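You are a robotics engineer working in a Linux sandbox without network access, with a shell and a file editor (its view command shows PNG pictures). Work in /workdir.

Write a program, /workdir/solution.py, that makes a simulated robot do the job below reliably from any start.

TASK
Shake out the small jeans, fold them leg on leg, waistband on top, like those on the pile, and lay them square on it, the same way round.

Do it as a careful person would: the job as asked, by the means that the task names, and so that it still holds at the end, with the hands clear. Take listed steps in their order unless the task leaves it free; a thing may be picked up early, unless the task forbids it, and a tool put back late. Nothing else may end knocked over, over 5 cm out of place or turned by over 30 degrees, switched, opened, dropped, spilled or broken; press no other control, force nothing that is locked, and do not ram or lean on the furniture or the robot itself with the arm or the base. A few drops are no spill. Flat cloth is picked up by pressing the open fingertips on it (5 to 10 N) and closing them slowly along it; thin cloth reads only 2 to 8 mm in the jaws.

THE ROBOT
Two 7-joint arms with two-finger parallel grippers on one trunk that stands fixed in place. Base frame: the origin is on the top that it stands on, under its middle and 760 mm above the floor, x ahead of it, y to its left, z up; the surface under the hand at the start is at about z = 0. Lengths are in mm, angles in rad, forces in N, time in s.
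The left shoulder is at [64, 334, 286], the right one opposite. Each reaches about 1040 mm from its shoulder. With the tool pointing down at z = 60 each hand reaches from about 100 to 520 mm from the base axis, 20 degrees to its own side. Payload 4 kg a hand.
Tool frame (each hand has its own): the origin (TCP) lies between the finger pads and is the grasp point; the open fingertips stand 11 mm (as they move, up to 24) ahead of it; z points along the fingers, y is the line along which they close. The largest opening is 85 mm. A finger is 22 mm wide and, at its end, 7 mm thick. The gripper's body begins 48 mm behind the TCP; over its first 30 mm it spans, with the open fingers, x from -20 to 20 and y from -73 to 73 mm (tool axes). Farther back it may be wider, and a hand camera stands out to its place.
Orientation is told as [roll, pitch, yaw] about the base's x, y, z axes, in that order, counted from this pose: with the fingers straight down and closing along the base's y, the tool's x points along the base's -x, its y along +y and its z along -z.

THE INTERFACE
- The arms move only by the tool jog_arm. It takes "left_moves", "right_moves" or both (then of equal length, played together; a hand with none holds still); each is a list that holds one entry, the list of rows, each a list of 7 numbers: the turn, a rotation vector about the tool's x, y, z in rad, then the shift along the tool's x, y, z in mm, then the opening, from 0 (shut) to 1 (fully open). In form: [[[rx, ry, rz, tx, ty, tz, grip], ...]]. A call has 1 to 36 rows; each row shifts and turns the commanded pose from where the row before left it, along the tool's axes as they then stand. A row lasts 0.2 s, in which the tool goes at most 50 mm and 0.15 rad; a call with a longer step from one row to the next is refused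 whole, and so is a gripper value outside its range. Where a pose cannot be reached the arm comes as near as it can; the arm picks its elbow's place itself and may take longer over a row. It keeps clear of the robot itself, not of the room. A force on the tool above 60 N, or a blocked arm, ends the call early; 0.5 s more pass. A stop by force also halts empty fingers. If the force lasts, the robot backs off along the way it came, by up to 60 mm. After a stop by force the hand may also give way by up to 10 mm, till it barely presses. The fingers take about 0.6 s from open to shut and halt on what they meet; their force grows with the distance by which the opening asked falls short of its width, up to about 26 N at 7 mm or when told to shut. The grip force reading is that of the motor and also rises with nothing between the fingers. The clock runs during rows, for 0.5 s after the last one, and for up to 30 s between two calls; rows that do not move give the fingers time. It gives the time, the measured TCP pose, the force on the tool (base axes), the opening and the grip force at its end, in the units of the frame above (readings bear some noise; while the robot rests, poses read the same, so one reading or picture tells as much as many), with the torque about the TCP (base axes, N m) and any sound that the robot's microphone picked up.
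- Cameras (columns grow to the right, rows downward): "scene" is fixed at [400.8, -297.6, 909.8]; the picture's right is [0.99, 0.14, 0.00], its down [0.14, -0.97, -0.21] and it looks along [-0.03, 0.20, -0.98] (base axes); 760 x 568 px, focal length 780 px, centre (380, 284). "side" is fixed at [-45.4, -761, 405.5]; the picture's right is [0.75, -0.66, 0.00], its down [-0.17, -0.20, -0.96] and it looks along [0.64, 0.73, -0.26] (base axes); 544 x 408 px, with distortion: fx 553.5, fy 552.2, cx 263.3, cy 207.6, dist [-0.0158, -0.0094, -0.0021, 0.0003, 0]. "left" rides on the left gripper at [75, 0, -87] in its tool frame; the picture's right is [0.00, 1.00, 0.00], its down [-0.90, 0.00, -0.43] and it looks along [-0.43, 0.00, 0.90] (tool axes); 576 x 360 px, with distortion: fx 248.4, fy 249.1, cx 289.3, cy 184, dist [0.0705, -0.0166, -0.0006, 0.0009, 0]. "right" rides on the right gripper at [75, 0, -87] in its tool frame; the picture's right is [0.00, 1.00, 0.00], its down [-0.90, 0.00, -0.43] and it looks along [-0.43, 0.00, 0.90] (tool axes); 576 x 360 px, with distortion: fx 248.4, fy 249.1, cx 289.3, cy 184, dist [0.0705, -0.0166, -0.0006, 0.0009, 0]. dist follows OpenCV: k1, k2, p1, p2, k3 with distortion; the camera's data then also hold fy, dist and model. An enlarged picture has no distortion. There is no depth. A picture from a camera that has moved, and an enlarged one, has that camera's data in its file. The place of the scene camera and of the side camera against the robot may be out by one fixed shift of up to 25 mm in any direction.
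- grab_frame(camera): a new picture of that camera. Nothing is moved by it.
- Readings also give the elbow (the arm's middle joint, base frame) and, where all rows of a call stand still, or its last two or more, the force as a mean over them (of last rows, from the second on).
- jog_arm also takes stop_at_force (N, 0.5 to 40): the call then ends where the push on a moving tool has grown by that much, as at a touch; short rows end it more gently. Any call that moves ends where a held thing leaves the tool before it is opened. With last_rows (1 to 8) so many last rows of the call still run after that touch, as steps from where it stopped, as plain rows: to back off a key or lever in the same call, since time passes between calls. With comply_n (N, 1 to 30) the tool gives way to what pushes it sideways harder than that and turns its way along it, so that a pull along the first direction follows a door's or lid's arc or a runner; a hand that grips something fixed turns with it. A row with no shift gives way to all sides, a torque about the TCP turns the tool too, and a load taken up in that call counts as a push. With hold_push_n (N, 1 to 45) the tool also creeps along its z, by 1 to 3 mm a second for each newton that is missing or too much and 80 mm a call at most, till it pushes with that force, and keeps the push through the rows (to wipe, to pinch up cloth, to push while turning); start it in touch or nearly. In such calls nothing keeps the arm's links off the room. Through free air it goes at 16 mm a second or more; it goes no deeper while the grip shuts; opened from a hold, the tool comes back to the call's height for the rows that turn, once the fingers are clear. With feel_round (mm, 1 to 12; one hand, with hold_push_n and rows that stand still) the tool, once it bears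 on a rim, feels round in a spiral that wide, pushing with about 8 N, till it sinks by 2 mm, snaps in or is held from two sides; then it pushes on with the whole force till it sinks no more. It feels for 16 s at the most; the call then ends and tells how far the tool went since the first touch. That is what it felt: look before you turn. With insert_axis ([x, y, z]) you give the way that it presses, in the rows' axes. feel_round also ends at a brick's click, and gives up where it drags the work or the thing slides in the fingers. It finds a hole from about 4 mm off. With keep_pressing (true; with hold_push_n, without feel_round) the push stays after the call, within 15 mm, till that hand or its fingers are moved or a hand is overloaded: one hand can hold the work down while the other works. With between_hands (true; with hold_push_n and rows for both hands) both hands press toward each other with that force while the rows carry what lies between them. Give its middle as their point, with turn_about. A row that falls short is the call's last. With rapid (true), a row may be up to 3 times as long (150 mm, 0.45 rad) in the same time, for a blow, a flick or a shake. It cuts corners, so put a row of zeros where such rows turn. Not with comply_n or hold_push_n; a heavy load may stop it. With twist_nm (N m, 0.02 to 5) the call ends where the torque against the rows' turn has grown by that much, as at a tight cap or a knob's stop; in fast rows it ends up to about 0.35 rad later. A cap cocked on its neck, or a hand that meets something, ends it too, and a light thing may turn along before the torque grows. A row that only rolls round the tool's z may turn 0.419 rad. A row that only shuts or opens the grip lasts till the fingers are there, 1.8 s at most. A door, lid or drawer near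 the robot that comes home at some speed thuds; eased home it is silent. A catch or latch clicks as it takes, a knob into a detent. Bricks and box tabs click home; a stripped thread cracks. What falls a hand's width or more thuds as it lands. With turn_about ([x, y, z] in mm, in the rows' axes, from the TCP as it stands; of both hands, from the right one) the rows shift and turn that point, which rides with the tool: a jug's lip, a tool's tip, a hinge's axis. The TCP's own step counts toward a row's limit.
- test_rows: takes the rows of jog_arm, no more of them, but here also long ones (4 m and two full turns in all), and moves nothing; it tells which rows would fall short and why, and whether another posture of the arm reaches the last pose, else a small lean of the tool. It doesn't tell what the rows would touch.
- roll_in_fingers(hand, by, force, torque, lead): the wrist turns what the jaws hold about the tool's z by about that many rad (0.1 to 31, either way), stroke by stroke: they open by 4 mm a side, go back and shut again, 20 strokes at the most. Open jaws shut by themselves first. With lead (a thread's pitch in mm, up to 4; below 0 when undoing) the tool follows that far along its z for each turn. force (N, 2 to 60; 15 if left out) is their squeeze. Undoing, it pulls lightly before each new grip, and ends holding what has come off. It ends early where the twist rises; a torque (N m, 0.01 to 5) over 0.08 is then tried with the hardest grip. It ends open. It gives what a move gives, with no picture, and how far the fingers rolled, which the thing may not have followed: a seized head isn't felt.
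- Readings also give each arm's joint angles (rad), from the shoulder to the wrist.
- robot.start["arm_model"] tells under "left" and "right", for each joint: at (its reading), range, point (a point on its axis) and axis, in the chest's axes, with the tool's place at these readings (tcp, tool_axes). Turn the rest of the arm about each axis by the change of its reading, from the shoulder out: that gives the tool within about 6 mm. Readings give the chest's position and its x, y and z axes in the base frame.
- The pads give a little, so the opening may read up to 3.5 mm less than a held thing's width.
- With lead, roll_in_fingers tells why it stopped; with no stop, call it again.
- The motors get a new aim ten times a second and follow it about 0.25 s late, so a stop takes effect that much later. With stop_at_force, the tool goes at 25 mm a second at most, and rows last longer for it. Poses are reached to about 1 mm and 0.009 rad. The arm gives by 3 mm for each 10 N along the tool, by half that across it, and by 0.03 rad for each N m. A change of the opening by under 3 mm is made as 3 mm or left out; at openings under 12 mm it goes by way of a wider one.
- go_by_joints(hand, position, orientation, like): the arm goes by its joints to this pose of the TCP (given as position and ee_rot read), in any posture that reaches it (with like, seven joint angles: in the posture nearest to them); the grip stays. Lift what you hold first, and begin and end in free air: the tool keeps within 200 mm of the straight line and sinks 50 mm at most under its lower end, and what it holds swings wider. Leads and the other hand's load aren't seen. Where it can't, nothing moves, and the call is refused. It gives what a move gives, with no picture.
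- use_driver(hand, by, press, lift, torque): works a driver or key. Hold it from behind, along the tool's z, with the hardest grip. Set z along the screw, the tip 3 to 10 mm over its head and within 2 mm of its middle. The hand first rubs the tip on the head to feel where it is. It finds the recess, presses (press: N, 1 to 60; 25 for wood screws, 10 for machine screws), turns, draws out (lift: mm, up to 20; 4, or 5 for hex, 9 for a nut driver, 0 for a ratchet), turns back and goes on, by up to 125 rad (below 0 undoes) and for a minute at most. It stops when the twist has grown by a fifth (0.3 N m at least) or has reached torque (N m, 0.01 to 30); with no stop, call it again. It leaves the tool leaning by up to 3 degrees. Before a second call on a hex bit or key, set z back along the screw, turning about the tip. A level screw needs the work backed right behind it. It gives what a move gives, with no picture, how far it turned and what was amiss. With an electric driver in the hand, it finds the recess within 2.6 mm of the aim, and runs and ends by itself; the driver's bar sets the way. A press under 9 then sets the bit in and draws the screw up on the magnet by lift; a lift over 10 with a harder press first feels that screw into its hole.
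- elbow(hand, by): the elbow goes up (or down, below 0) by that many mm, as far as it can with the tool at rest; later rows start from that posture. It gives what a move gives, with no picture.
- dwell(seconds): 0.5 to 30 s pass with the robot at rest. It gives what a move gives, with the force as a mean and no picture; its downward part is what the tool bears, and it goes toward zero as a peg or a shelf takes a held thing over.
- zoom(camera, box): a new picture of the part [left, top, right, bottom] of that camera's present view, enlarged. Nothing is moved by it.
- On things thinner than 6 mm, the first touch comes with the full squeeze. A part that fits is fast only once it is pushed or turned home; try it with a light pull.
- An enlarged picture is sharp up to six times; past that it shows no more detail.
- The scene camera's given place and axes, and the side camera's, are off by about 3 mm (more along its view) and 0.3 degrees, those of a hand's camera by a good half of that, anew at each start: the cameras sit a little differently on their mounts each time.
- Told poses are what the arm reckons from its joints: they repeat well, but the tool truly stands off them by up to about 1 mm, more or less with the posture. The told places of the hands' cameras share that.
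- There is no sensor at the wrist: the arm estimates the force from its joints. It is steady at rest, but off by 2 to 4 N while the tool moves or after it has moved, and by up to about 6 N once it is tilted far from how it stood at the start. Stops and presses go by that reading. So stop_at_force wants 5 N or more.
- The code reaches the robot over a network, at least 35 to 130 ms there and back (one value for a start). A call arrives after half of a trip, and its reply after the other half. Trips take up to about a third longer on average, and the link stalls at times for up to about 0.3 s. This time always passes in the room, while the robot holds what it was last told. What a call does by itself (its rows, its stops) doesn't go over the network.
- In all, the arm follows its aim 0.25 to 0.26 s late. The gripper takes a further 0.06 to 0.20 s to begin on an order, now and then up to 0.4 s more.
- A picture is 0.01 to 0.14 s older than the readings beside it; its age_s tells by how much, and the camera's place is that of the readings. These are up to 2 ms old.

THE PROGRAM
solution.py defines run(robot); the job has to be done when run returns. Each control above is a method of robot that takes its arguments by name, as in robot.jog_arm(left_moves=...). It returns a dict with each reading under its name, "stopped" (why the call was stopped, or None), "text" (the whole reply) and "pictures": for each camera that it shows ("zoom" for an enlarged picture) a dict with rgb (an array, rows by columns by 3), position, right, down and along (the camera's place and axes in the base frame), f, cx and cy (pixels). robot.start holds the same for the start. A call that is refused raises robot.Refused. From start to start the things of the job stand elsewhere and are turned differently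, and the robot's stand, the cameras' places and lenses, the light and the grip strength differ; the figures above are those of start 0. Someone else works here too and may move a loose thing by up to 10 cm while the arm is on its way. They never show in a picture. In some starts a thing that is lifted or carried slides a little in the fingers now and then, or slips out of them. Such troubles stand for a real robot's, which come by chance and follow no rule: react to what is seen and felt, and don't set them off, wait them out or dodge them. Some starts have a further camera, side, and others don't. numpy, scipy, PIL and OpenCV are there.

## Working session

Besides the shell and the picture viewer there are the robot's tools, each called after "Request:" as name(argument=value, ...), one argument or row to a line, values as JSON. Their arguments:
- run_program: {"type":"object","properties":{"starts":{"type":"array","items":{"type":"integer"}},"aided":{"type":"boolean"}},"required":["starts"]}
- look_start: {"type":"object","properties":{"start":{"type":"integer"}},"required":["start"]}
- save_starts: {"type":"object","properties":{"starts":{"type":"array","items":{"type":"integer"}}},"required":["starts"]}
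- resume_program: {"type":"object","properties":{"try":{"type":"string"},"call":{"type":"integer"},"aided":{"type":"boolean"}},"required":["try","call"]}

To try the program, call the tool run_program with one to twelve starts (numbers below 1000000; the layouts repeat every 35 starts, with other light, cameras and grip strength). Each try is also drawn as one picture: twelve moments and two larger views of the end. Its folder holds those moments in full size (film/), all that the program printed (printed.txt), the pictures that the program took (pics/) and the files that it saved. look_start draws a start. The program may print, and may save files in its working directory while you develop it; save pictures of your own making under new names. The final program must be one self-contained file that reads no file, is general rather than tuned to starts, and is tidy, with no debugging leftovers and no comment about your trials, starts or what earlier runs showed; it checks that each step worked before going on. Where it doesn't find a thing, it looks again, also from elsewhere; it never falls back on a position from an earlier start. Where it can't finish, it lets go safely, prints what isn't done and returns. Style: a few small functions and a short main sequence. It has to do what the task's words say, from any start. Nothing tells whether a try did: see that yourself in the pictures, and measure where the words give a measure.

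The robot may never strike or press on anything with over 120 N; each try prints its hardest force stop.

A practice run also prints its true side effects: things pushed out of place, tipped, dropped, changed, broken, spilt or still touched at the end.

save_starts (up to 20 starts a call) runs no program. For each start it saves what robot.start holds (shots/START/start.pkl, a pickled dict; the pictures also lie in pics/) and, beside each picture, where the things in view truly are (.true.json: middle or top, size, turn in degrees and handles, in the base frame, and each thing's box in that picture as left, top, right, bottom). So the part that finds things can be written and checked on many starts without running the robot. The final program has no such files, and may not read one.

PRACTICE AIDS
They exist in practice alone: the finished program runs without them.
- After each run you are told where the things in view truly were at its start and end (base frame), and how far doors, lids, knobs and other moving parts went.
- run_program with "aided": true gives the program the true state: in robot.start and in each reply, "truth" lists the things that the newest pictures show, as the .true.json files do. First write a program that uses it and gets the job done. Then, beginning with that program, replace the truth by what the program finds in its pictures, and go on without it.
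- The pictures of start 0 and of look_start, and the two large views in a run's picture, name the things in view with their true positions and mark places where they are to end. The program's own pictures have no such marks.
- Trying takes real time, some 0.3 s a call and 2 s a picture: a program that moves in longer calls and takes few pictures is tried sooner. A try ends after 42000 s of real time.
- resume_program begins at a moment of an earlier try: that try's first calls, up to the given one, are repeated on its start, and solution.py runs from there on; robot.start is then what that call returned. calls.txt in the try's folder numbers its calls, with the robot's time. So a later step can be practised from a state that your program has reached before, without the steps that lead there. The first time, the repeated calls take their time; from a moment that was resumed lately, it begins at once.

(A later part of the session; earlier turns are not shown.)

```bash
cd /workdir; cat src/a_arms.py
```

```text
"""Shakes out a pair of jeans, folds them leg on leg and stacks them on the pile."""
import re
from collections import namedtuple
from contextlib import suppress
from functools import partial

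import cv2
import numpy as np
from scipy.optimize import minimize
from scipy.spatial.transform import Rotation

HANDS = ('left', 'right')
SIDE = {'left': 1, 'right': -1}
SHOULDER = {h: np.array([60., 330 * SIDE[h], 286]) for h in HANDS}
UPPER_ARM, FOREARM, TOOL = 421., 314., 330.
ELBOW_ROOM = {'left': 185, 'right': 70}  # how far an elbow may swing out behind its shoulder
POSTS = np.array([[0, 0, 45, 2000], [60, 330, 52, 330], [60, -330, 52, 330]])  # x, y, radius, height
RADII = np.array([25, 38, 38, 48, 30, 50, 48, 45, 45, 50, 50])  # balls along an arm, from the fingers on
DOWN = np.diag([-1., 1, -1])
UP = np.array([0, 0, 1.])
X, Y = np.eye(2)
UPRIGHT = np.zeros(2)
FULL = 85.
LEANS = np.array([(x, y) for x in np.arange(-10, 11) for y in np.arange(-10, 11) if np.hypot(x, y) < 10.5]) * .2

# A pose of a hand. at: the point between the fingertips; yaw: heading of its camera side; lean: level
# vector toward which the fingers are tipped, by its length in rad; gap: opening. None is "as before".
Pose = namedtuple('Pose', 'at yaw lean gap', defaults=(None,) * 4)


class Trouble(Exception):
    """A step did not work."""


def check(condition, trouble):
    if not condition:
        raise Trouble(trouble)


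# ---------------------------------------------------------------- geometry

def unit(angle):
    return np.stack([np.cos(angle), np.sin(angle)], -1)


def heading(v):
    return np.arctan2(v[..., 1], v[..., 0])


def wrap(angle):
    return (angle + np.pi) % (2 * np.pi) - np.pi


def norm(v):
    return np.linalg.norm(v, axis=-1, keepdims=True) + 1e-9


def distance(a, b):
    return np.linalg.norm(a - b, axis=-1)


def toward(a, b):
    return (b - a) / norm(b - a)


def dot(a, b):
    return (a * b).sum(-1, keepdims=True)


def left_of(v):
    return np.stack([-v[..., 1], v[..., 0]], -1)


def raised(xy, z=0.):
    xy = np.asarray(xy, float)
    return np.concatenate([xy, np.broadcast_to(z, xy[..., :1].shape)], -1)


def tool_axes(yaw, lean):
    """The tool's x and z axes."""
    tilt = norm(lean)
    way, ahead = raised(lean / tilt), raised(unit(yaw))
    x = ahead + dot(ahead, way) * ((np.cos(tilt) - 1) * way + np.sin(tilt) * UP)
    return x, np.sin(tilt) * way - np.cos(tilt) * UP


def rotation(yaw, lean):
    x, z = tool_axes(yaw, lean)
    return Rotation.from_matrix(np.stack([x, np.cross(z, x), z], -1))


def outward(hand, at):
    return heading(at[..., :2] - SHOULDER[hand][:2])


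# ---------------------------------------------------------------- arm model

def tip_reach(gap):
    """How far the fingertips stand ahead of the TCP."""
    return 11 + 57 * (np.sqrt(1 - (gap / 114 - .1045) ** 2) - .7675)


def tcp(pose):
    return pose.at - tip_reach(pose.gap) * tool_axes(pose.yaw, pose.lean)[1]


def posture(hand, at, yaw, lean):
    """Balls that stand for the arm, and the summed squares of how far (mm) it is past its limits."""
    x, z = tool_axes(yaw, lean)
    y = np.cross(z, x)
    wrist = at - TOOL * z
    far = norm(wrist - SHOULDER[hand])
    way = (wrist - SHOULDER[hand]) / far
    side = np.cross(UP, way)
    off_axis = norm(side) * far
    side = side / norm(side)
    along = np.clip((far ** 2 + UPPER_ARM ** 2 - FOREARM ** 2) / (2 * far), -UPPER_ARM, UPPER_ARM)
    elbow = SHOULDER[hand] + along * way + np.sqrt(UPPER_ARM ** 2 - along ** 2) * np.cross(way, side)
    fore = (wrist - elbow) / norm(wrist - elbow)
    hinge = np.cross(fore, z)
    bend = np.arctan2(norm(hinge), dot(fore, z))
    roll = np.arctan2(norm(np.cross(side, hinge)), dot(side, hinge))
    spin = np.arctan2(norm(np.cross(y, hinge)), -dot(y, hinge))
    balls = np.stack([at - 30 * z, at - 85 * z + 35 * y, at - 85 * z - 35 * y, at - 170 * z, at - 108 * z + 75 * x,
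                      at - 230 * z + 20 * x, wrist, wrist - 105 * fore, wrist - 210 * fore, elbow,
                      (elbow + SHOULDER[hand]) / 2], -2)
    aside = distance(balls[..., :8, None, :2], POSTS[:, :2])
    above = np.maximum(balls[..., :8, None, 2] - POSTS[:, 3], 0)
    into_posts = RADII[:8, None] + POSTS[:, 2] + 28 - np.hypot(aside, above)
    behind = dot(elbow - SHOULDER[hand], np.cross(UP, side))
    excess = np.concatenate([
        far - 700, 275 - far, 130 - off_axis, -wrist[..., :1], behind - ELBOW_ROOM[hand], 300 * (bend - 1.85),
        300 * (.4 - bend), 300 * (roll - 2.1), 300 * (spin - 2.5), RADII[1:] + 8 - balls[..., 1:, 2],
        into_posts.max(-1)], -1)
    return balls, (np.maximum(excess, 0) ** 2).sum(-1)


def crowding(one, other):
    """The same measure for two arms that come too near each other."""
    gaps = distance(one[..., :, None, :], other[..., None, :, :]) - RADII[:, None] - RADII
    return (np.maximum(25 - gaps, 0) ** 2).sum((-1, -2))


def cheapest_chain(costs, first):
    """One of LEANS for each row of costs, so that costs and changes of lean are least in all."""
    change = 1500 * ((LEANS[:, None] - LEANS) ** 2).sum(-1)
    totals = [1500 * ((LEANS - first) ** 2).sum(-1) + costs[0]]
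    for cost in costs[1:]:
        totals.append((totals[-1] + change).min(1) + cost)
    chain = [totals[-1].argmin()]
    for total in totals[-2::-1]:
        chain.append((total + change[chain[-1]]).argmin())
    return LEANS[chain[::-1]]


def settle_leans(at, yaw, wish, first, exact):
    """Leans along both hands' paths: smooth, near those wished, reachable and clear of each other."""
    probes = np.concatenate([np.zeros((1, 4)), 1e-5 * np.eye(4)]).reshape(5, 2, 1, 2)
    weight = np.full(wish.shape, 120.)
    weight[exact, -1] = 2e4

    def strain(lean):
        arms = [posture(h, at[i], yaw[i], lean[..., i, :, :]) for i, h in enumerate(HANDS)]
        return arms[0][1] + arms[1][1] + crowding(arms[0][0], arms[1][0])

    def cost(flat):
        lean = flat.reshape(wish.shape)
        bad = strain(lean + probes)
        steps = np.diff(lean, axis=1, prepend=first[:, None])
        slope = (bad[1:] - bad[0]).reshape(2, 2, -1).transpose(0, 2, 1) / 1e-5
        slope += 2 * weight * (lean - wish) - 2 * 1500 * np.diff(steps, axis=1, append=0)
        return bad[0].sum() + (weight * (lean - wish) ** 2).sum() + 1500 * (steps ** 2).sum(), slope.ravel()

    def refined(guess):
        fit = minimize(cost, guess.ravel(), jac=True, method='L-BFGS-B', options={'maxiter': 70, 'ftol': 1e-5})
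        lean = fit.x.reshape(wish.shape)
        lean[exact, -1] = wish[exact, -1]
        return lean, np.sqrt(strain(lean).max())

    best = refined(wish + (first - wish[:, 0])[:, None] * np.linspace(1, 0, wish.shape[1] + 1)[1:, None])
    if best[1] < 12:
        return best
    guess = best[0].copy()
    for i in (0, 1, 0):
        other = posture(HANDS[1 - i], at[1 - i], yaw[1 - i], guess[1 - i])[0]
        balls, bad = posture(HANDS[i], at[i][:, None], yaw[i][:, None] + 0 * LEANS[:, 0], LEANS)
        off = (weight[i][:, None] * (LEANS - wish[i][:, None]) ** 2).sum(-1)
        guess[i] = cheapest_chain(bad + crowding(balls, other[:, None]) + off, first[i])
    return min(best, refined(guess), key=lambda found: found[1])


def pinch_poses(spots, wishes):
    """Easiest poses with both fingertips on the table. spots: hand -> (place, line of closing)."""
    tilt, side = (grid.reshape(-1, 1) for grid in np.meshgrid(np.radians(np.arange(-48., 61, 3)), (1, -1)))
    poses, balls, cost = {}, [], 0
    for hand, (xy, across) in spots.items():
        ahead = side * left_of(across)
        twist, lean = wrap(heading(ahead) - outward(hand, xy)), tilt * ahead
        yaw = outward(hand, xy) + twist
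        arm, bad = posture(hand, np.array([[raised(xy, 5)], [raised(xy, 105)]]), yaw, lean)
        cost = np.add.outer(cost, bad.sum(0) + 60 * distance(lean, wishes.get(hand, UPRIGHT)) ** 2 + 20 * twist ** 2)
        poses[hand] = [Pose(xy, *pair) for pair in zip(yaw, lean)]
        balls.append(arm[0])
    if len(spots) == 2:
        cost = cost + 2 * crowding(balls[0][:, None], balls[1])
    return {hand: poses[hand][n] for hand, n in zip(spots, np.unravel_index(cost.argmin(), cost.shape))}


def eased(hand, pose, other=np.inf):
    """The pose with the least change of lean that brings it within easy reach and clear of the other arm's balls."""
    leans = pose.lean + LEANS / 2
    balls, cost = posture(hand, pose.at, np.full(len(leans), pose.yaw), leans)
    cost += 400 * distance(leans, pose.lean) ** 2 + crowding(balls, other + 0 * balls[0])
    return pose._replace(lean=leans[cost.argmin()])


def look_pose(hand, xy, z=450):
    """A pose whose camera looks down on xy."""
    return eased(hand, Pose(raised(xy - 56 * X, z), 0., .18 * X, FULL))


# ---------------------------------------------------------------- motion

class Arms:
    """Moves the hands and keeps the latest readings."""

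    def __init__(self, robot):
        self.robot, self.now = robot, robot.start
        self.gap = {h: FULL for h in HANDS}

    def turn(self, hand):
        return Rotation.from_matrix(Rotation.from_euler('xyz', self.now[hand + '_ee_rot']).as_matrix() @ DOWN)

    def pose(self, hand):
        x, _, z = self.turn(hand).as_matrix().T
        at = self.now[hand + '_position'] + tip_reach(self.gap[hand]) * z
        lean = z[:2] / norm(z[:2]) * np.arccos(np.clip(-z[2], -1, 1))
        yaw = heading(Rotation.from_rotvec(raised(left_of(lean))).apply(x))
        return Pose(at, outward(hand, at) + wrap(yaw - outward(hand, at)), lean, self.gap[hand])

    def shifted(self, hand, by):
        return Pose(self.pose(hand).at + by)

    def holds(self, hand):
        return self.gap[hand] == 0 and self.now[hand + '_grip_width'] > 1

    def picture(self, hand):
        return self.robot.grab_frame(camera=hand)['pictures'][hand]

    def rows(self, hand, path):
        at, turn, rows = self.now[hand + '_position'], self.turn(hand), []
        for pose in path:
            then = rotation(pose.yaw, pose.lean)
            rows.append([*(turn.inv() * then).as_rotvec().tolist(), *turn.inv().apply(tcp(pose) - at).tolist(),
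                         float(pose.gap / FULL)])
            at, turn = tcp(pose), then
        return [rows]

    def play(self, paths, **options):
        """Runs paths (hand: list of poses, one a row). Goes on where only a fold has slipped from a grip."""
        holding = [h for h in HANDS if self.holds(h)]
        for _ in range(8):
            self.now = self.robot.jog_arm(**{h + '_moves': self.rows(h, paths[h][:36]) for h in paths}, **options)
            stop = self.now['stopped']
            slip = re.search(r'row (\d+).*left the tool', stop or '')
            done = max(int(slip[1]) - 2, 0) if slip else 36
            self.gap.update({h: paths[h][:max(done, 1)][-1].gap for h in paths})
            check(slip or not stop, stop)
            check(all(self.holds(h) or self.gap[h] for h in holding), 'the jeans slipped from a hand')
            if not slip and 'hold_push_n' not in options:
                short = max(distance(self.pose(h).at, paths[h][:36][-1].at) for h in paths)
                check(short < 35, 'a hand did not get to its place')
            paths = {h: path[done:] for h, path in paths.items()}
            if not any(paths.values()):
                return
        raise Trouble('the jeans keep slipping')

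    def rest(self, rows, hands=HANDS, **options):
        self.play({h: [self.pose(h)] * rows for h in hands}, **options)

    def plan(self, exact, keys):
        """Close-set poses of both hands through their key poses, as rows of seven numbers."""
        lines = [[np.hstack(self.pose(h))] for h in HANDS]
        for n in range(max(map(len, keys.values()))):
            for hand, line in zip(HANDS, lines):
                key = (keys.get(hand, [])[n:] or [Pose()])[0]
                line.append(np.hstack([old if new is None else new for old, new in zip(np.split(line[-1], [3, 4, 6]), key)]))
        lines = np.array(lines)
        steps = np.diff(lines, axis=1)
        counts = np.ceil(np.maximum(norm(steps[..., :3]) / 60, norm(steps[..., 3:6]) / .25).max(0)[:, 0]).astype(int)
        fine = np.concatenate([lines[:, n, None] + steps[:, n, None] * np.arange(1, c + 1)[:, None] / c
                               for n, c in enumerate(counts)], 1)
        exact = np.array([exact or h not in keys for h in HANDS])
        fine[..., 4:6], self.strain = settle_leans(fine[..., :3], fine[..., 3], fine[..., 4:6], lines[:, 0, 4:6], exact)
        check(self.strain < 50, 'there is no clear way for the arms')
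        return np.concatenate([lines[:, :1], fine], 1)

    def move(self, speed=220, exact=False, **keys):
        """Moves the hands through their key poses at up to speed mm/s; exact keeps the last lean as given."""
        fine = self.plan(exact, keys)
        steps = np.diff(fine, axis=1)
        turns = np.array([(r[:-1].inv() * r[1:]).magnitude() for r in (rotation(f[:, 3], f[:, 4:6]) for f in fine)])
        shifts = norm(steps[..., :3])[..., 0] + 24 * turns
        rows = np.max([shifts / (speed / 5), turns / max(.13, speed / 1750), np.abs(steps[..., 6]) / 25], (0, 1))
        clock = np.r_[0, np.cumsum(rows + 1e-6)]
        ticks = np.linspace(0, clock[-1], int(np.ceil(clock[-1])) + 1)[1:]
        paths = {}
        for hand, line in zip(HANDS, fine):
            if hand in keys or np.abs(line - line[0]).max() > .06:
                table = np.stack([np.interp(ticks, clock, column) for column in line.T], 1)
                paths[hand] = [Pose(r[:3], r[3], r[4:6], r[6]) for r in table]
        self.play(paths, rapid=True)

    def raise_elbow(self, hand):
        """Brings an elbow that has drifted sideways back to the top, where the arm model has it."""
        top, elbow = posture(hand, *self.pose(hand)[:3])[0][9], self.now[hand + '_elbow']
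        if distance(top, elbow) > 80:
            with suppress(self.robot.Refused):
                self.now = self.robot.elbow(hand=hand, by=float(max(top[2] - elbow[2], 0) + 20))

    def swing(self, hand, pose):
        """Goes to a pose by the joints, into the posture that the arm model expects."""
        pose = pose._replace(gap=self.gap[hand])
        way = outward(hand, posture(hand, *pose[:3])[0][6])
        euler = Rotation.from_matrix(rotation(pose.yaw, pose.lean).as_matrix() @ DOWN).as_euler('xyz')
        like = SIDE[hand] * np.array([-way, 0, 0, 0, 0, 0, way - pose.yaw]) + [0, 0, 0, 1.6, 0, 1.2, 0]
        self.now = self.robot.go_by_joints(hand=hand, position=tcp(pose).tolist(), orientation=euler.tolist(),
                                           like=like.tolist())

    def look(self, z=450, **spots):
        """Pictures taken from above the given spots."""
        for hand, xy in spots.items():
            pose = look_pose(hand, xy, z)
            try:
                if distance(self.pose(hand).at, pose.at) > 10:
                    self.swing(hand, pose)
            except self.robot.Refused:
                self.move(400, True, **{h: [look_pose(h, spots[h], z)] for h in spots})
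        return [self.picture(h) for h in spots]
```

```bash
cd /workdir; cat src/b_vision.py; cat src/d_dev.py src/e_vary.py tools/build.sh
```

```text
# ---------------------------------------------------------------- vision

CELL, CORNER, SHAPE = 2., np.array([-100., -1100.]), (600, 1000)  # the map of the table
PLACES = np.moveaxis(np.indices(SHAPE), 0, -1) * CELL + CORNER
FINGERS = np.array([(0, 300), (140, 262), (170, 212), (207, 212), (203, 342), (373, 342), (369, 212),
                    (407, 212), (436, 262), (576, 300), (576, 360), (0, 360)])  # in a hand camera's picture
PILE_TOP = 54.

# along points from the end with the waistband to the other; half holds half the length and half the width.
Pile = namedtuple('Pile', 'centre along half')


def lens(picture):
    matrix = [[picture['f'], 0, picture['cx']], [0, picture.get('fy', picture['f']), picture['cy']], [0, 0, 1]]
    return np.array(matrix, float), np.array(picture.get('dist', np.zeros(5)), float)


def on_level(picture, pixels, z):
    """Where the rays through pixels meet the height z."""
    flat = cv2.undistortPoints(np.reshape(pixels, (-1, 1, 2)).astype(float), *lens(picture))[:, 0]
    rays = flat @ np.array([picture['right'], picture['down']]) + picture['along']
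    eye = np.array(picture['position'])
    return eye[:2] + rays[:, :2] * (eye[2] - z) / np.maximum(-rays[:, 2:], .05)


def sample(picture, image, places, z):
    """The values of an image at a grid of places at height z."""
    axes = np.array([picture['right'], picture['down'], picture['along']])
    local = (raised(places.reshape(-1, 2), z) - picture['position']) @ axes.T
    pixels = cv2.projectPoints(local, np.zeros(3), np.zeros(3), *lens(picture))[0]
    return cv2.remap(image, pixels.reshape(places.shape).astype(np.float32), None, cv2.INTER_LINEAR)


def grid(centre, way, along, across):
    return centre + along[:, None, None] * way + across[:, None] * left_of(way)


def blueness(picture):
    rgb = cv2.GaussianBlur(picture['rgb'].astype(np.float32), (0, 0), .8)
    return (rgb[..., 2] - rgb[..., 0]) / (rgb.sum(-1) + 15)


def denim(picture):
    """Mask of the denim in a hand camera's picture."""
    blue = cv2.fillPoly(blueness(picture), [FINGERS], -1)
    smooth = cv2.blur(blue, (3, 3))
    core = (smooth > max(np.percentile(smooth, 99) - .085, .015)).astype(np.uint8)
    core = cv2.morphologyEx(core, cv2.MORPH_OPEN, np.ones((5, 5), np.uint8))
    core = cv2.morphologyEx(core, cv2.MORPH_CLOSE, np.ones((5, 5), np.uint8))
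    return core | (cv2.dilate(core, np.ones((5, 5), np.uint8)) & (blue > -.08))


def paint(chart, outline, value):
    cv2.fillPoly(chart, [np.round((outline - CORNER)[:, ::-1] / CELL).astype(np.int32)], value)


def patches(pictures, z, pile=None, radius=1000):
    """The patches of denim at height z within radius of a camera, but for the pile: arrays of points, largest first."""
    whole = np.zeros(SHAPE, np.uint8)
    for picture in pictures:
        chart, eye = np.zeros_like(whole), np.array(picture['position'])
        mask = cv2.resize(denim(picture), None, fx=2, fy=2, interpolation=cv2.INTER_NEAREST)
        for outline in cv2.findContours(mask, cv2.RETR_EXTERNAL, cv2.CHAIN_APPROX_NONE)[0]:
            paint(chart, on_level(picture, outline / 2 - .25, z), 1)
        if pile:
            foot = grid(pile.centre, pile.along, *np.outer(pile.half + 17, (-1, 1))).reshape(-1, 2)
            top = eye[:2] + (foot - eye[:2]) * (eye[2] - z) / (eye[2] - PILE_TOP)
            paint(chart, cv2.convexHull(np.r_[foot, top].astype(np.float32))[:, 0], 0)
        whole |= chart & (distance(PLACES, eye[:2]) < radius)
    count, labels, stats, _ = cv2.connectedComponentsWithStats(whole, connectivity=4)
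    return sorted((PLACES[labels == n] for n in range(1, count) if stats[n, 4] * CELL ** 2 > 3000), key=len, reverse=True)


def jeans_in(pictures, pile, z=6, radius=1000):
    found = patches(pictures, z, pile, radius)
    check(found, 'the jeans are not in sight')
    return found[0]


def boxed(points):
    """The least rectangle round a patch, as a Pile, and how much of it the patch fills."""
    centre, size, angle = cv2.minAreaRect(points.astype(np.float32))
    along = unit(np.radians(angle + 90 * (size[1] > size[0])))
    box = Pile(np.array(centre), along * np.sign(along[0] + 1e-9), np.sort(size)[::-1] / 2)
    return box, len(points) * CELL ** 2 / (np.prod(size) + 1)


def pile_in(picture):
    """The patch that looks most like a pile of folded jeans, or None."""
    boxes = [boxed(points) for points in patches([picture], PILE_TOP - 14)]
    boxes = [(box, fill) for box, fill in boxes if fill > .85 and 105 < box.half[0] < 165 and 80 < box.half[1] < 130]
    return max(boxes, key=lambda found: found[1])[0] if boxes else None


def stitching(picture, pile, end):
    """How clearly the seam of a waistband shows across one end (+1 or -1) of the pile."""
    places = grid(pile.centre, end * pile.along, pile.half[0] - np.arange(14., 66), np.arange(-10., 70))
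    light = np.log(sample(picture, picture['rgb'][..., 2].astype(np.float32), places, PILE_TOP - 8) + 5).mean(1)
    return (light[:-12] + light[12:] - 2 * light[6:-6]).max()


def loose_end(points):
    """The point of a patch that sticks out most, and the way from there into the patch."""
    rim = cv2.convexHull(points.astype(np.float32))[:, 0].astype(float)
    tip = rim[np.maximum(260 - distance(rim[:, None], points[::7]), 0).sum(1).argmin()]
    return tip, toward(tip, points[distance(points, tip) < 90].mean(0))


def leg_end(points, way):
    """Middle of the end of a band of cloth that runs along way, and its direction there."""
    for _ in range(3):
        depth = (points @ way).max() - points @ way
        check(depth.max() > 60, 'no leg lies in sight')
        near = points[(depth > 35) & (depth < 75)].mean(0)
        behind = points[(depth > 125) & (depth < 165) & (distance(points, near) < 170)]
        if len(behind):
            way = toward(behind.mean(0), near)
    along, across = (points - near) @ way, (points - near) @ left_of(way)
    check((np.abs(across) < 15).any(), 'no leg lies in sight')
    end = along[np.abs(across) < 15].max()
    band = across[(np.abs(along - end + 30) < 8) & (np.abs(across) < 130)]
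    return near + end * way + (band.max() + band.min()) / 2 * left_of(way), way


def waist_edge(points, way):
    """The waistband that ends a patch toward way: its outward normal, its near and its far corner."""
    def length(normal):
        along = points @ normal
        return (along > along.max() - 22).sum() * (1 + normal @ way)

    points = points[points @ way > (points @ way).max() - 160]
    normal = max(unit(heading(way) + np.radians(np.arange(-50, 51, 2))), key=length)
    across = left_of(normal) * np.sign(left_of(normal)[0])
    near, far = [points[np.argmax(points @ (1.3 * normal + side * across))] for side in (-1, 1)]
    return normal, near, far


def spans(points, origin, way, stations):
    """The offsets of a patch's right and left edge from a line, at stations along it."""
    along, across = (points - origin) @ way, (points - origin) @ left_of(way)
    bands = [across[np.abs(along - station) < 5] for station in stations]
    check(all(map(len, bands)), 'the jeans do not lie stretched out')
    return np.array([(band.min(), band.max()) for band in bands])


def denim_at(picture, place):
    """Whether denim lies on the table round a place."""
    steps = np.arange(-20., 21, 4)
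    return sample(picture, denim(picture), grid(place, X, steps, steps), 4).mean() > .4




# ---------------------------------------------------------------- development shim
import sys, os, time, traceback
LOG = None
def log(*a):
    s = ' '.join(str(np.round(x, 1).tolist() if isinstance(x, (np.ndarray, float)) else x) for x in a).replace(', ', ',')
    if LOG: LOG(s)
    else: open('log.txt', 'a').write(s + '\n')
_print = print
def print(*a):
    _print(*a); log('>>>', *a)
def variant(name):
    for i in range(1000):
        try: os.mkdir(f'/workdir/var/{name}_{i}'); return i
        except FileExistsError: pass
class TimeUp(BaseException): pass
SKIP = {'play', '<listcomp>', '<dictcomp>', '<genexpr>', '<lambda>', 'call', 'run', 'real_run', 'attempt', 'wrapped', 'picture', 'look', 'edges', '<module>', 'extra', 'take'}
def where():
    f, names = sys._getframe(1), []
    while f:
        if f.f_globals is globals() and f.f_code.co_name not in SKIP: names.append(f.f_code.co_name)
        f = f.f_back
    return '.'.join(names[::-1])
class Spy:
    def __init__(s, robot):
        s.r = robot; s.start = robot.start; s.Refused = robot.Refused; s.n = 0; s.t0 = time.time(); s.arms = None
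    def __getattr__(s, name):
        def call(tag=None, **kw):
            try: r = getattr(s.r, name)(**kw)
            except s.Refused as e: log('REFUSED', name, where(), str(e)[:200]); raise
            s.n += 1
            if name in ('grab_frame', 'zoom'):
                log(f"#{s.n} pic {kw['camera'] if name != 'zoom' else 'zoom'} {tag or where()}")
                for t in r.get('truth') or []:
                    if 'blue' in t['name'] and t != getattr(s, 'last', None):
                        s.last = t; log('    T', str({k: v for k, v in t.items() if k not in ('name', 'corners', 'box')}).replace('.0,', ',').replace('.0]', ']'))
                return r
            a = s.arms; old, a.now = a.now, r
            log(f"#{s.n} [{r['time_s']:.1f}/{time.time()-s.t0:.0f}] {where()} s{getattr(a,'strain',0):.0f}", *[f"{h[0]}:{np.round(a.pose(h).at).astype(int).tolist()} w{r[h+'_grip_width']} F{np.round(r[h+'_wrist_force']).astype(int).tolist()} L{np.round(np.degrees(a.pose(h).lean)).astype(int).tolist()} Y{np.degrees(a.pose(h).yaw):.0f} E{np.round(r[h+'_elbow']).astype(int).tolist()} q{np.round(r[h+'_joint angles'],1).tolist()}" for h in HANDS], (r['stopped'] or '')[:90], *[f'!!{k}:{v}' for k, v in r.items() if 'reach' in k or 'sound' in k or 'hear' in k])
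            a.now, a.strain = old, 0
            return r
        return call
def extra(arms, tag, *cams):
    for c in cams:
        if c in arms.robot.start['pictures']: arms.robot.grab_frame(tag=tag, camera=c)
def watch(name, before=(), after=(), show=False):
    f = globals()[name]
    def wrapped(*a, **k):
        if before: extra(a[0], 'pre ' + where() + '.' + name, *before)
        out = f(*a, **k)
        if show: log('   =', name, re.sub(r'array|np.float64|\s+', '', re.sub(r'(\.\d\d)\d+', r'\1', repr(out))))
        if after: extra(a[0], 'post ' + where() + '.' + name, *after)
        return out
    globals()[name] = wrapped
for n in 'pile_in loose_end find_tail find_waist find_hems find_fold find_strip denim_at'.split(): watch(n, show=True)
watch('stroke_out', before=('scene', 'side'))
watch('put_down', before=('scene', 'side'))
watch('overhang', after=('scene', 'side', 'right'))
_init = Arms.__init__
def init(self, robot): _init(self, robot); robot.arms = self
Arms.__init__ = init
_attempt = attempt
def cap(arms):
    if time.time() - arms.robot.t0 > REAL_CAP: raise TimeUp
def attempt(arms, pile):
    cap(arms)
    return _attempt(arms, pile)
real_run = run
def run(robot):
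    v = variant(BATCH) % 12; log('variant', v, vary(v))
    try: real_run(Spy(robot))
    except TimeUp: print('time up')
    except Exception: print(traceback.format_exc()[-900:])
BATCH, REAL_CAP = 'b12', 3900
O = (0, 0, 0)
SHAKES = [[(0, -135, 0), O] * 8,
          [(0, -135, 0), (0, -70, 0), O] * 6,
          [(0, -30, 110), O] * 5 + [(0, -135, 0), (0, -135, 0), O, O] * 3,
          [(100, 0, 0), O] * 4 + [(0, -135, 0), O] * 3 + [(0, -135, 0), (0, -70, 0), O] * 2 + [(0, -30, 110), O] * 3]
def vary(v):
    d = dict(WAIST_EDGE=(40, 85)[v // 6], FOLD_HEIGHT=18, TAUT=(0, 6)[v // 3 % 2], LAST=[(45, 38, 60), (45, 48, 60), (60, 43, 45)][v % 3])
    globals().update(d, SHAKE=SHAKES[v % 4]); return d, 'shake', v % 4
#!/bin/bash
cd /workdir/src
if [ "$1" = final ]; then cat a_arms.py b_vision.py c_task.py > ../solution.py; else cat a_arms.py b_vision.py c_task.py d_dev.py e_vary.py > ../solution.py; fi
wc -l ../solution.py
```

```bash
cd /workdir; cat tools/tg.py; cat /tmp/s1.py; cat /tmp/s5.py; cat /tmp/s6.py; cat /tmp/s7.py; ls runs | tail -30; cat tools/dry.py
```

```text
import sys,re,glob; sys.path.insert(0,'/workdir/tools')
from lib import *; from sheet import sheet
def runs(n): return sorted(glob.glob(f'/workdir/runs/{n:03d}_start*'),key=lambda r:int(r.split('start')[-1]))
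def name(r): return r.split('start')[-1]+' v'+open(r+'/log.txt').readline().split()[1]
def pics(run,cam,pat):
    allc=[l.strip() for l in open(run+'/log.txt') if re.match(rf'#\d+ pic {cam} ',l)]
    fs=[f for f in sorted(glob.glob(f'{run}/pics/*_{cam}.png')) if not f.endswith(f'000_{cam}.png')]
    return [f for l,f in zip(allc,fs) if re.search(pat,l)]
def pile_of(run):
    l=[l for l in open(run+'/log.txt') if '= pile_in Pile' in l][1]
    return np.array(eval(re.search(r'centre=\((\[.*?\])',l)[1]))
def both(a,b,box,res=1.6,z=5):
    A,B=load(a),load(b); oa,ob=ortho(A,*box,res,z),ortho(B,*box,res,z)
    m=int((box[3]-(A['position'][1]+B['position'][1])/2)/res); oa[:,m:]=ob[:,m:]
    return bright(oa[...,::-1])
def bright(o):
    o=o.astype(float); b=o[...,0][o[...,0]>o[...,2]+10]
    k=170/np.percentile(b,70) if len(b)>100 else 1
    return np.clip(o*k,0,255).astype(np.uint8).copy()
def scans(r,pat,res=2.2):
    c=pile_of(r); return [both(a,b,(50,750,c[1]-960,c[1]+20),res) for a,b in zip(pics(r,'left',pat+'.*scan'),pics(r,'right',pat+'.*scan'))]
def stage(n,pat,cols=4,w=470,out='viz/a.png'):
    ims=[];lab=[]
    for r in runs(n):
        for k,o in enumerate(scans(r,pat)): ims.append(o); lab.append(name(r)+f' #{k}')
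    sheet(ims,'/workdir/'+out,cols,w,lab)
if __name__=='__main__': stage(int(sys.argv[1]),sys.argv[2],int(sys.argv[3]) if len(sys.argv)>3 else 4,int(sys.argv[4]) if len(sys.argv)>4 else 470)
import sys; sys.path.insert(0,'/workdir/tools')
from tg import *
N=int(sys.argv[1]); ims=[];lab=[]
def vv(r): return open(r+'/log.txt').readline().split()[1]
for r in sorted(runs(N),key=lambda r:int(vv(r))%4):
    for p in ('find_waist','find_hems',r'shake_out\.','find_strip'):
        S=scans(r,p if p[0]=='f' else r' shake_out(?=\.scan)',2.0)
        o=(S[0] if p=='find_strip' else S[-1]) if S else np.zeros((350,490,3),np.uint8)
        ims.append(o[20:330]); lab.append(name(r)+f' sh{int(vv(r))%4} '+p)
sheet(ims[:24],'/workdir/viz/a.png',4,480,lab[:24]); sheet(ims[24:],'/workdir/viz/b.png',4,480,lab[24:])
import sys; sys.path.insert(0,'/workdir/tools')
from tg import *
N=int(sys.argv[1]); ims=[];lab=[]
def top(f,c,z,res=.9,R=(200,170)):
    o=bright(ortho(load(f),c[0]-R[0],c[0]+R[0],c[1]-R[1],c[1]+R[1],res,z)[...,::-1])
    P=lambda x,y:(int((R[1]-y)/res),int((R[0]-x)/res))
    cv2.rectangle(o,P(132,99.5),P(-132,-99.5),(0,255,255),1); return o
for r in runs(N):
    f=pics(r,'left','overhang')
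    if not f: continue
    c=pile_of(r)
    ims.append(top(f[0],c,85)); lab.append(name(r)+' top z85')
    for cam,pat in (('right','hems$'),('right','held$'),('side','post .*overhang')):
        g=pics(r,cam,pat)
        ims.append(bright(cv2.imread(g[-1])) if g else np.zeros((360,576,3),np.uint8)); lab.append(pat)
ims=[cv2.resize(i,(int(i.shape[1]*380/i.shape[0]),380)) for i in ims]
rows=[np.hstack(ims[i:i+4]) for i in range(0,len(ims),4)]
W=max(r.shape[1] for r in rows); rows=[np.pad(r,((0,4),(0,W-r.shape[1]),(0,0))) for r in rows]
for r,l in zip(rows,lab[::4]): cv2.putText(r,l,(4,16),0,.55,(0,255,255),1)
cv2.imwrite('/workdir/viz/a.png',np.vstack(rows[:4])); cv2.imwrite('/workdir/viz/b.png',np.vstack(rows[4:]))
import sys; sys.path.insert(0,'/workdir/tools')
from tg import *
N=int(sys.argv[1]); ims=[];lab=[]
for r in runs(N):
    for k,(a,b) in enumerate(zip(pics(r,'left',' U$'),pics(r,'right',' U$'))):
        ims+=[bright(cv2.imread(a)),bright(cv2.imread(b))]; lab+=[name(r)+f' L{k}',f'R{k}']
print(len(ims)); sheet(ims,'/workdir/viz/a.png',4,490,lab)
import sys; sys.path.insert(0,'/workdir/tools')
from tg import *
ims=[];lab=[]
def crop(f,c,R=190,z=80):
    p=load(f); A=np.array([p['right'],p['down'],p['along']]); l=A@(np.array([c[0],c[1],z])-p['position'])
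    if l[2]<0: return None
    u,v,r=p['cx']+p['f']*l[0]/l[2],p['cy']+p['f']*l[1]/l[2],p['f']*R/l[2]
    M=np.array([[240/r,0,240-u*240/r],[0,240/r,240-v*240/r]]); return bright(cv2.warpAffine(cv2.imread(f),M,(480,480),flags=cv2.INTER_CUBIC))
for n in (125,112,113):
    r=f'/workdir/runs/012_start{n}'; c=pile_of(r)
    for cam,pat,k in (('left','find_pile',1),('left','overhang',-1),('right','overhang',-1),('side','overhang',-1)):
        ims.append(crop(pics(r,cam,pat)[k],c)); lab.append(f'{n} {cam} {pat}')
sheet(ims,'/workdir/viz/a.png',4,480,lab)
010_start43
010_start47
010_start55
010_start56
010_start58
010_start60
011_start102
011_start70
011_start71
011_start72
011_start73
011_start74
011_start76
011_start78
011_start82
011_start83
011_start91
011_start95
012_start105
012_start106
012_start108
012_start109
012_start110
012_start112
012_start113
012_start118
012_start125
012_start130
012_start137
012_start139
import os,sys,glob,json,time,copy,re; sys.path.insert(0,'/workdir/tools')
from lib import *; from mock import Mock
n=int(sys.argv[1]); verbose=len(sys.argv)>2
G={'__name__':'sol'}; exec(open('/workdir/solution.py').read(),G)
def pile(s):
    th=[t for f in glob.glob(f'/workdir/shots/{s}/pics/000_*.true.json') for t in json.load(open(f))['things']]
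    return np.array([t for t in th if 'folded' in t['name'] and t['centre'][2]>25][0]['centre'][:2])
C=pile(n); PILE=G['Pile'](C,G['unit'](np.radians(-47. if n==6 else 0.)),np.array([132,100.]))
def shape(poly):
    ch=np.zeros(G['SHAPE'],np.uint8); G['paint'](ch,np.array(poly,float),1); return G['PLACES'][ch>0]
def seen(*a,**k):
    w=G['where'](); x=G['lane'](PILE); h=105 if C[1]>300 else 75
    half=[(0,0),(133,0),(163,100),(175,160),(178,230),(h+58,710),(h-58,710),(0,235)]
    full=half+[(-u,s) for u,s in half[::-1]]
    if 'loose' in w: return shape([C+(190,-470)+np.array(p) for p in[(-120,-100),(0,-230),(60,-220),(110,0),(60,130),(-100,110)]])
    if 'hems' in w and 'find_hems' in w: return shape([(x+u,C[1]-150-710+s) for u,s in[(0,0),(133,0),(178,220),(163,710),(47,710),(0,235),(-47,710),(-163,710),(-178,220),(-133,0)]])
    if 'strip' in w: return shape([(x-u,C[1]-145-s) for u,s in half])
    return shape([(x+u,C[1]-145-s) for u,s in full])
class M(Mock):
    def grab_frame(s,camera): return {'pictures':{camera:None}}
m=M(n); m.r['stopped']=None; back={}
def LOG(s):
    st=re.search(r' s(\d+) l:',s)
    if verbose and ' pic ' not in s or s.startswith('>>>') or (st and int(st[1])>12) or 'sway' in s or ('crowd' in s and float(s.split()[-1])>10): print(re.sub(r' (F|E%s)\[[^]]*\]|np.float64|array'%('' if len(sys.argv)>3 else '|q'),'',re.sub(r'(\.\d\d)\d+',r'\1',s))[:230])
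G['LOG']=LOG; G['variant']=lambda name:int(os.environ.get('V',n)); G['_print']=lambda *a:None; G['ATTEMPTS']=1
G['denim_at']=lambda *a:False; G['jeans_in']=seen; G['pile_in']=lambda p:PILE; G['stitching']=lambda *a:0
G['patches']=lambda *a:[shape([C+p for p in[(-130,-100),(130,-100),(130,100),(-130,100)]])]
def tail(arms,pile,spot=None):
    arms.look(left=spot); return {'left':(spot+[-50,-30],np.array([0,-1.]))}
G['find_tail']=tail
print('====',n,C); t0=time.time(); G['run'](m); print([b[:4] for b in m.bad[:8]],round(m.t),round(time.time()-t0))

for h in('left','right'):
    T=np.array([[t[0],*t[2:]] for t in m.trace if t[1]==h]); k=T[:,1].argmin(); w=np.hypot(np.maximum(T[:,1]-(C[0]-380),0),np.maximum(T[:,2]-(C[1]-912),0))
    print('   elbow',h,'wall gap',T[k,1]-(C[0]-640),'at',T[k,0],*(('wardrobe',w.min().round(),'at',T[w.argmin(),0]) if h=='right' else ()))
```

```bash
cd /workdir; python3 /tmp/s7.py; cp viz/a.png viz/c.png; python3 /tmp/s5.py 12; cat tools/lib.py | head -60
```

```text
import numpy as np, cv2, json, pickle
from scipy.spatial.transform import Rotation as Rot
R0=np.diag([-1.,1,-1])
def project(c,P):
    P=np.asarray(P,float); d=P-np.asarray(c['position'])
    x,y,z=d@np.asarray(c['right']),d@np.asarray(c['down']),d@np.asarray(c['along'])
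    ok=z>1; z=np.where(ok,z,1); x,y=x/z,y/z
    if c.get('dist') is not None:
        k1,k2,p1,p2,k3=c['dist']; r=x*x+y*y; ok&=r<2.6
        s=1+k1*r+k2*r*r+k3*r**3
        x,y=x*s+2*p1*x*y+p2*(r+2*x*x),y*s+p1*(r+2*y*y)+2*p2*x*y
    u=np.stack([c['f']*x+c['cx'],c.get('fy',c['f'])*y+c['cy']],-1)
    u[~ok]=-1e4
    return u
def ray(c,uv):
    uv=np.asarray(uv,float).reshape(-1,1,2)
    K=np.array([[c['f'],0,c['cx']],[0,c.get('fy',c['f']),c['cy']],[0,0,1]])
    n=cv2.undistortPoints(uv,K,np.asarray(c.get('dist',np.zeros(5)),float))[:,0]
    return n[:,:1]*np.asarray(c['right'])+n[:,1:]*np.asarray(c['down'])+np.asarray(c['along'])
def onplane(c,uv,z=0):
    d=ray(c,uv); p=np.asarray(c['position']); return p+d*((z-p[2])/d[:,2:])
def ortho(c,x0=-100,x1=900,y0=-900,y1=900,res=2,z=0):
    # picture: up = +x, left = +y
    xs=np.arange(x1,x0,-res); ys=np.arange(y1,y0,-res)
    X,Y=np.meshgrid(xs,ys,indexing='ij'); u=project(c,np.stack([X,Y,np.full(X.shape,z)],-1)).astype(np.float32)
    return cv2.remap(c['rgb'],u[...,0],u[...,1],cv2.INTER_LINEAR)
def load(path):
    c=json.load(open(path[:-4]+'.json')); c['rgb']=cv2.imread(path)[...,::-1].copy(); return c
def start(s): return pickle.load(open(f'/workdir/shots/{s}/start.pkl','rb'))
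```

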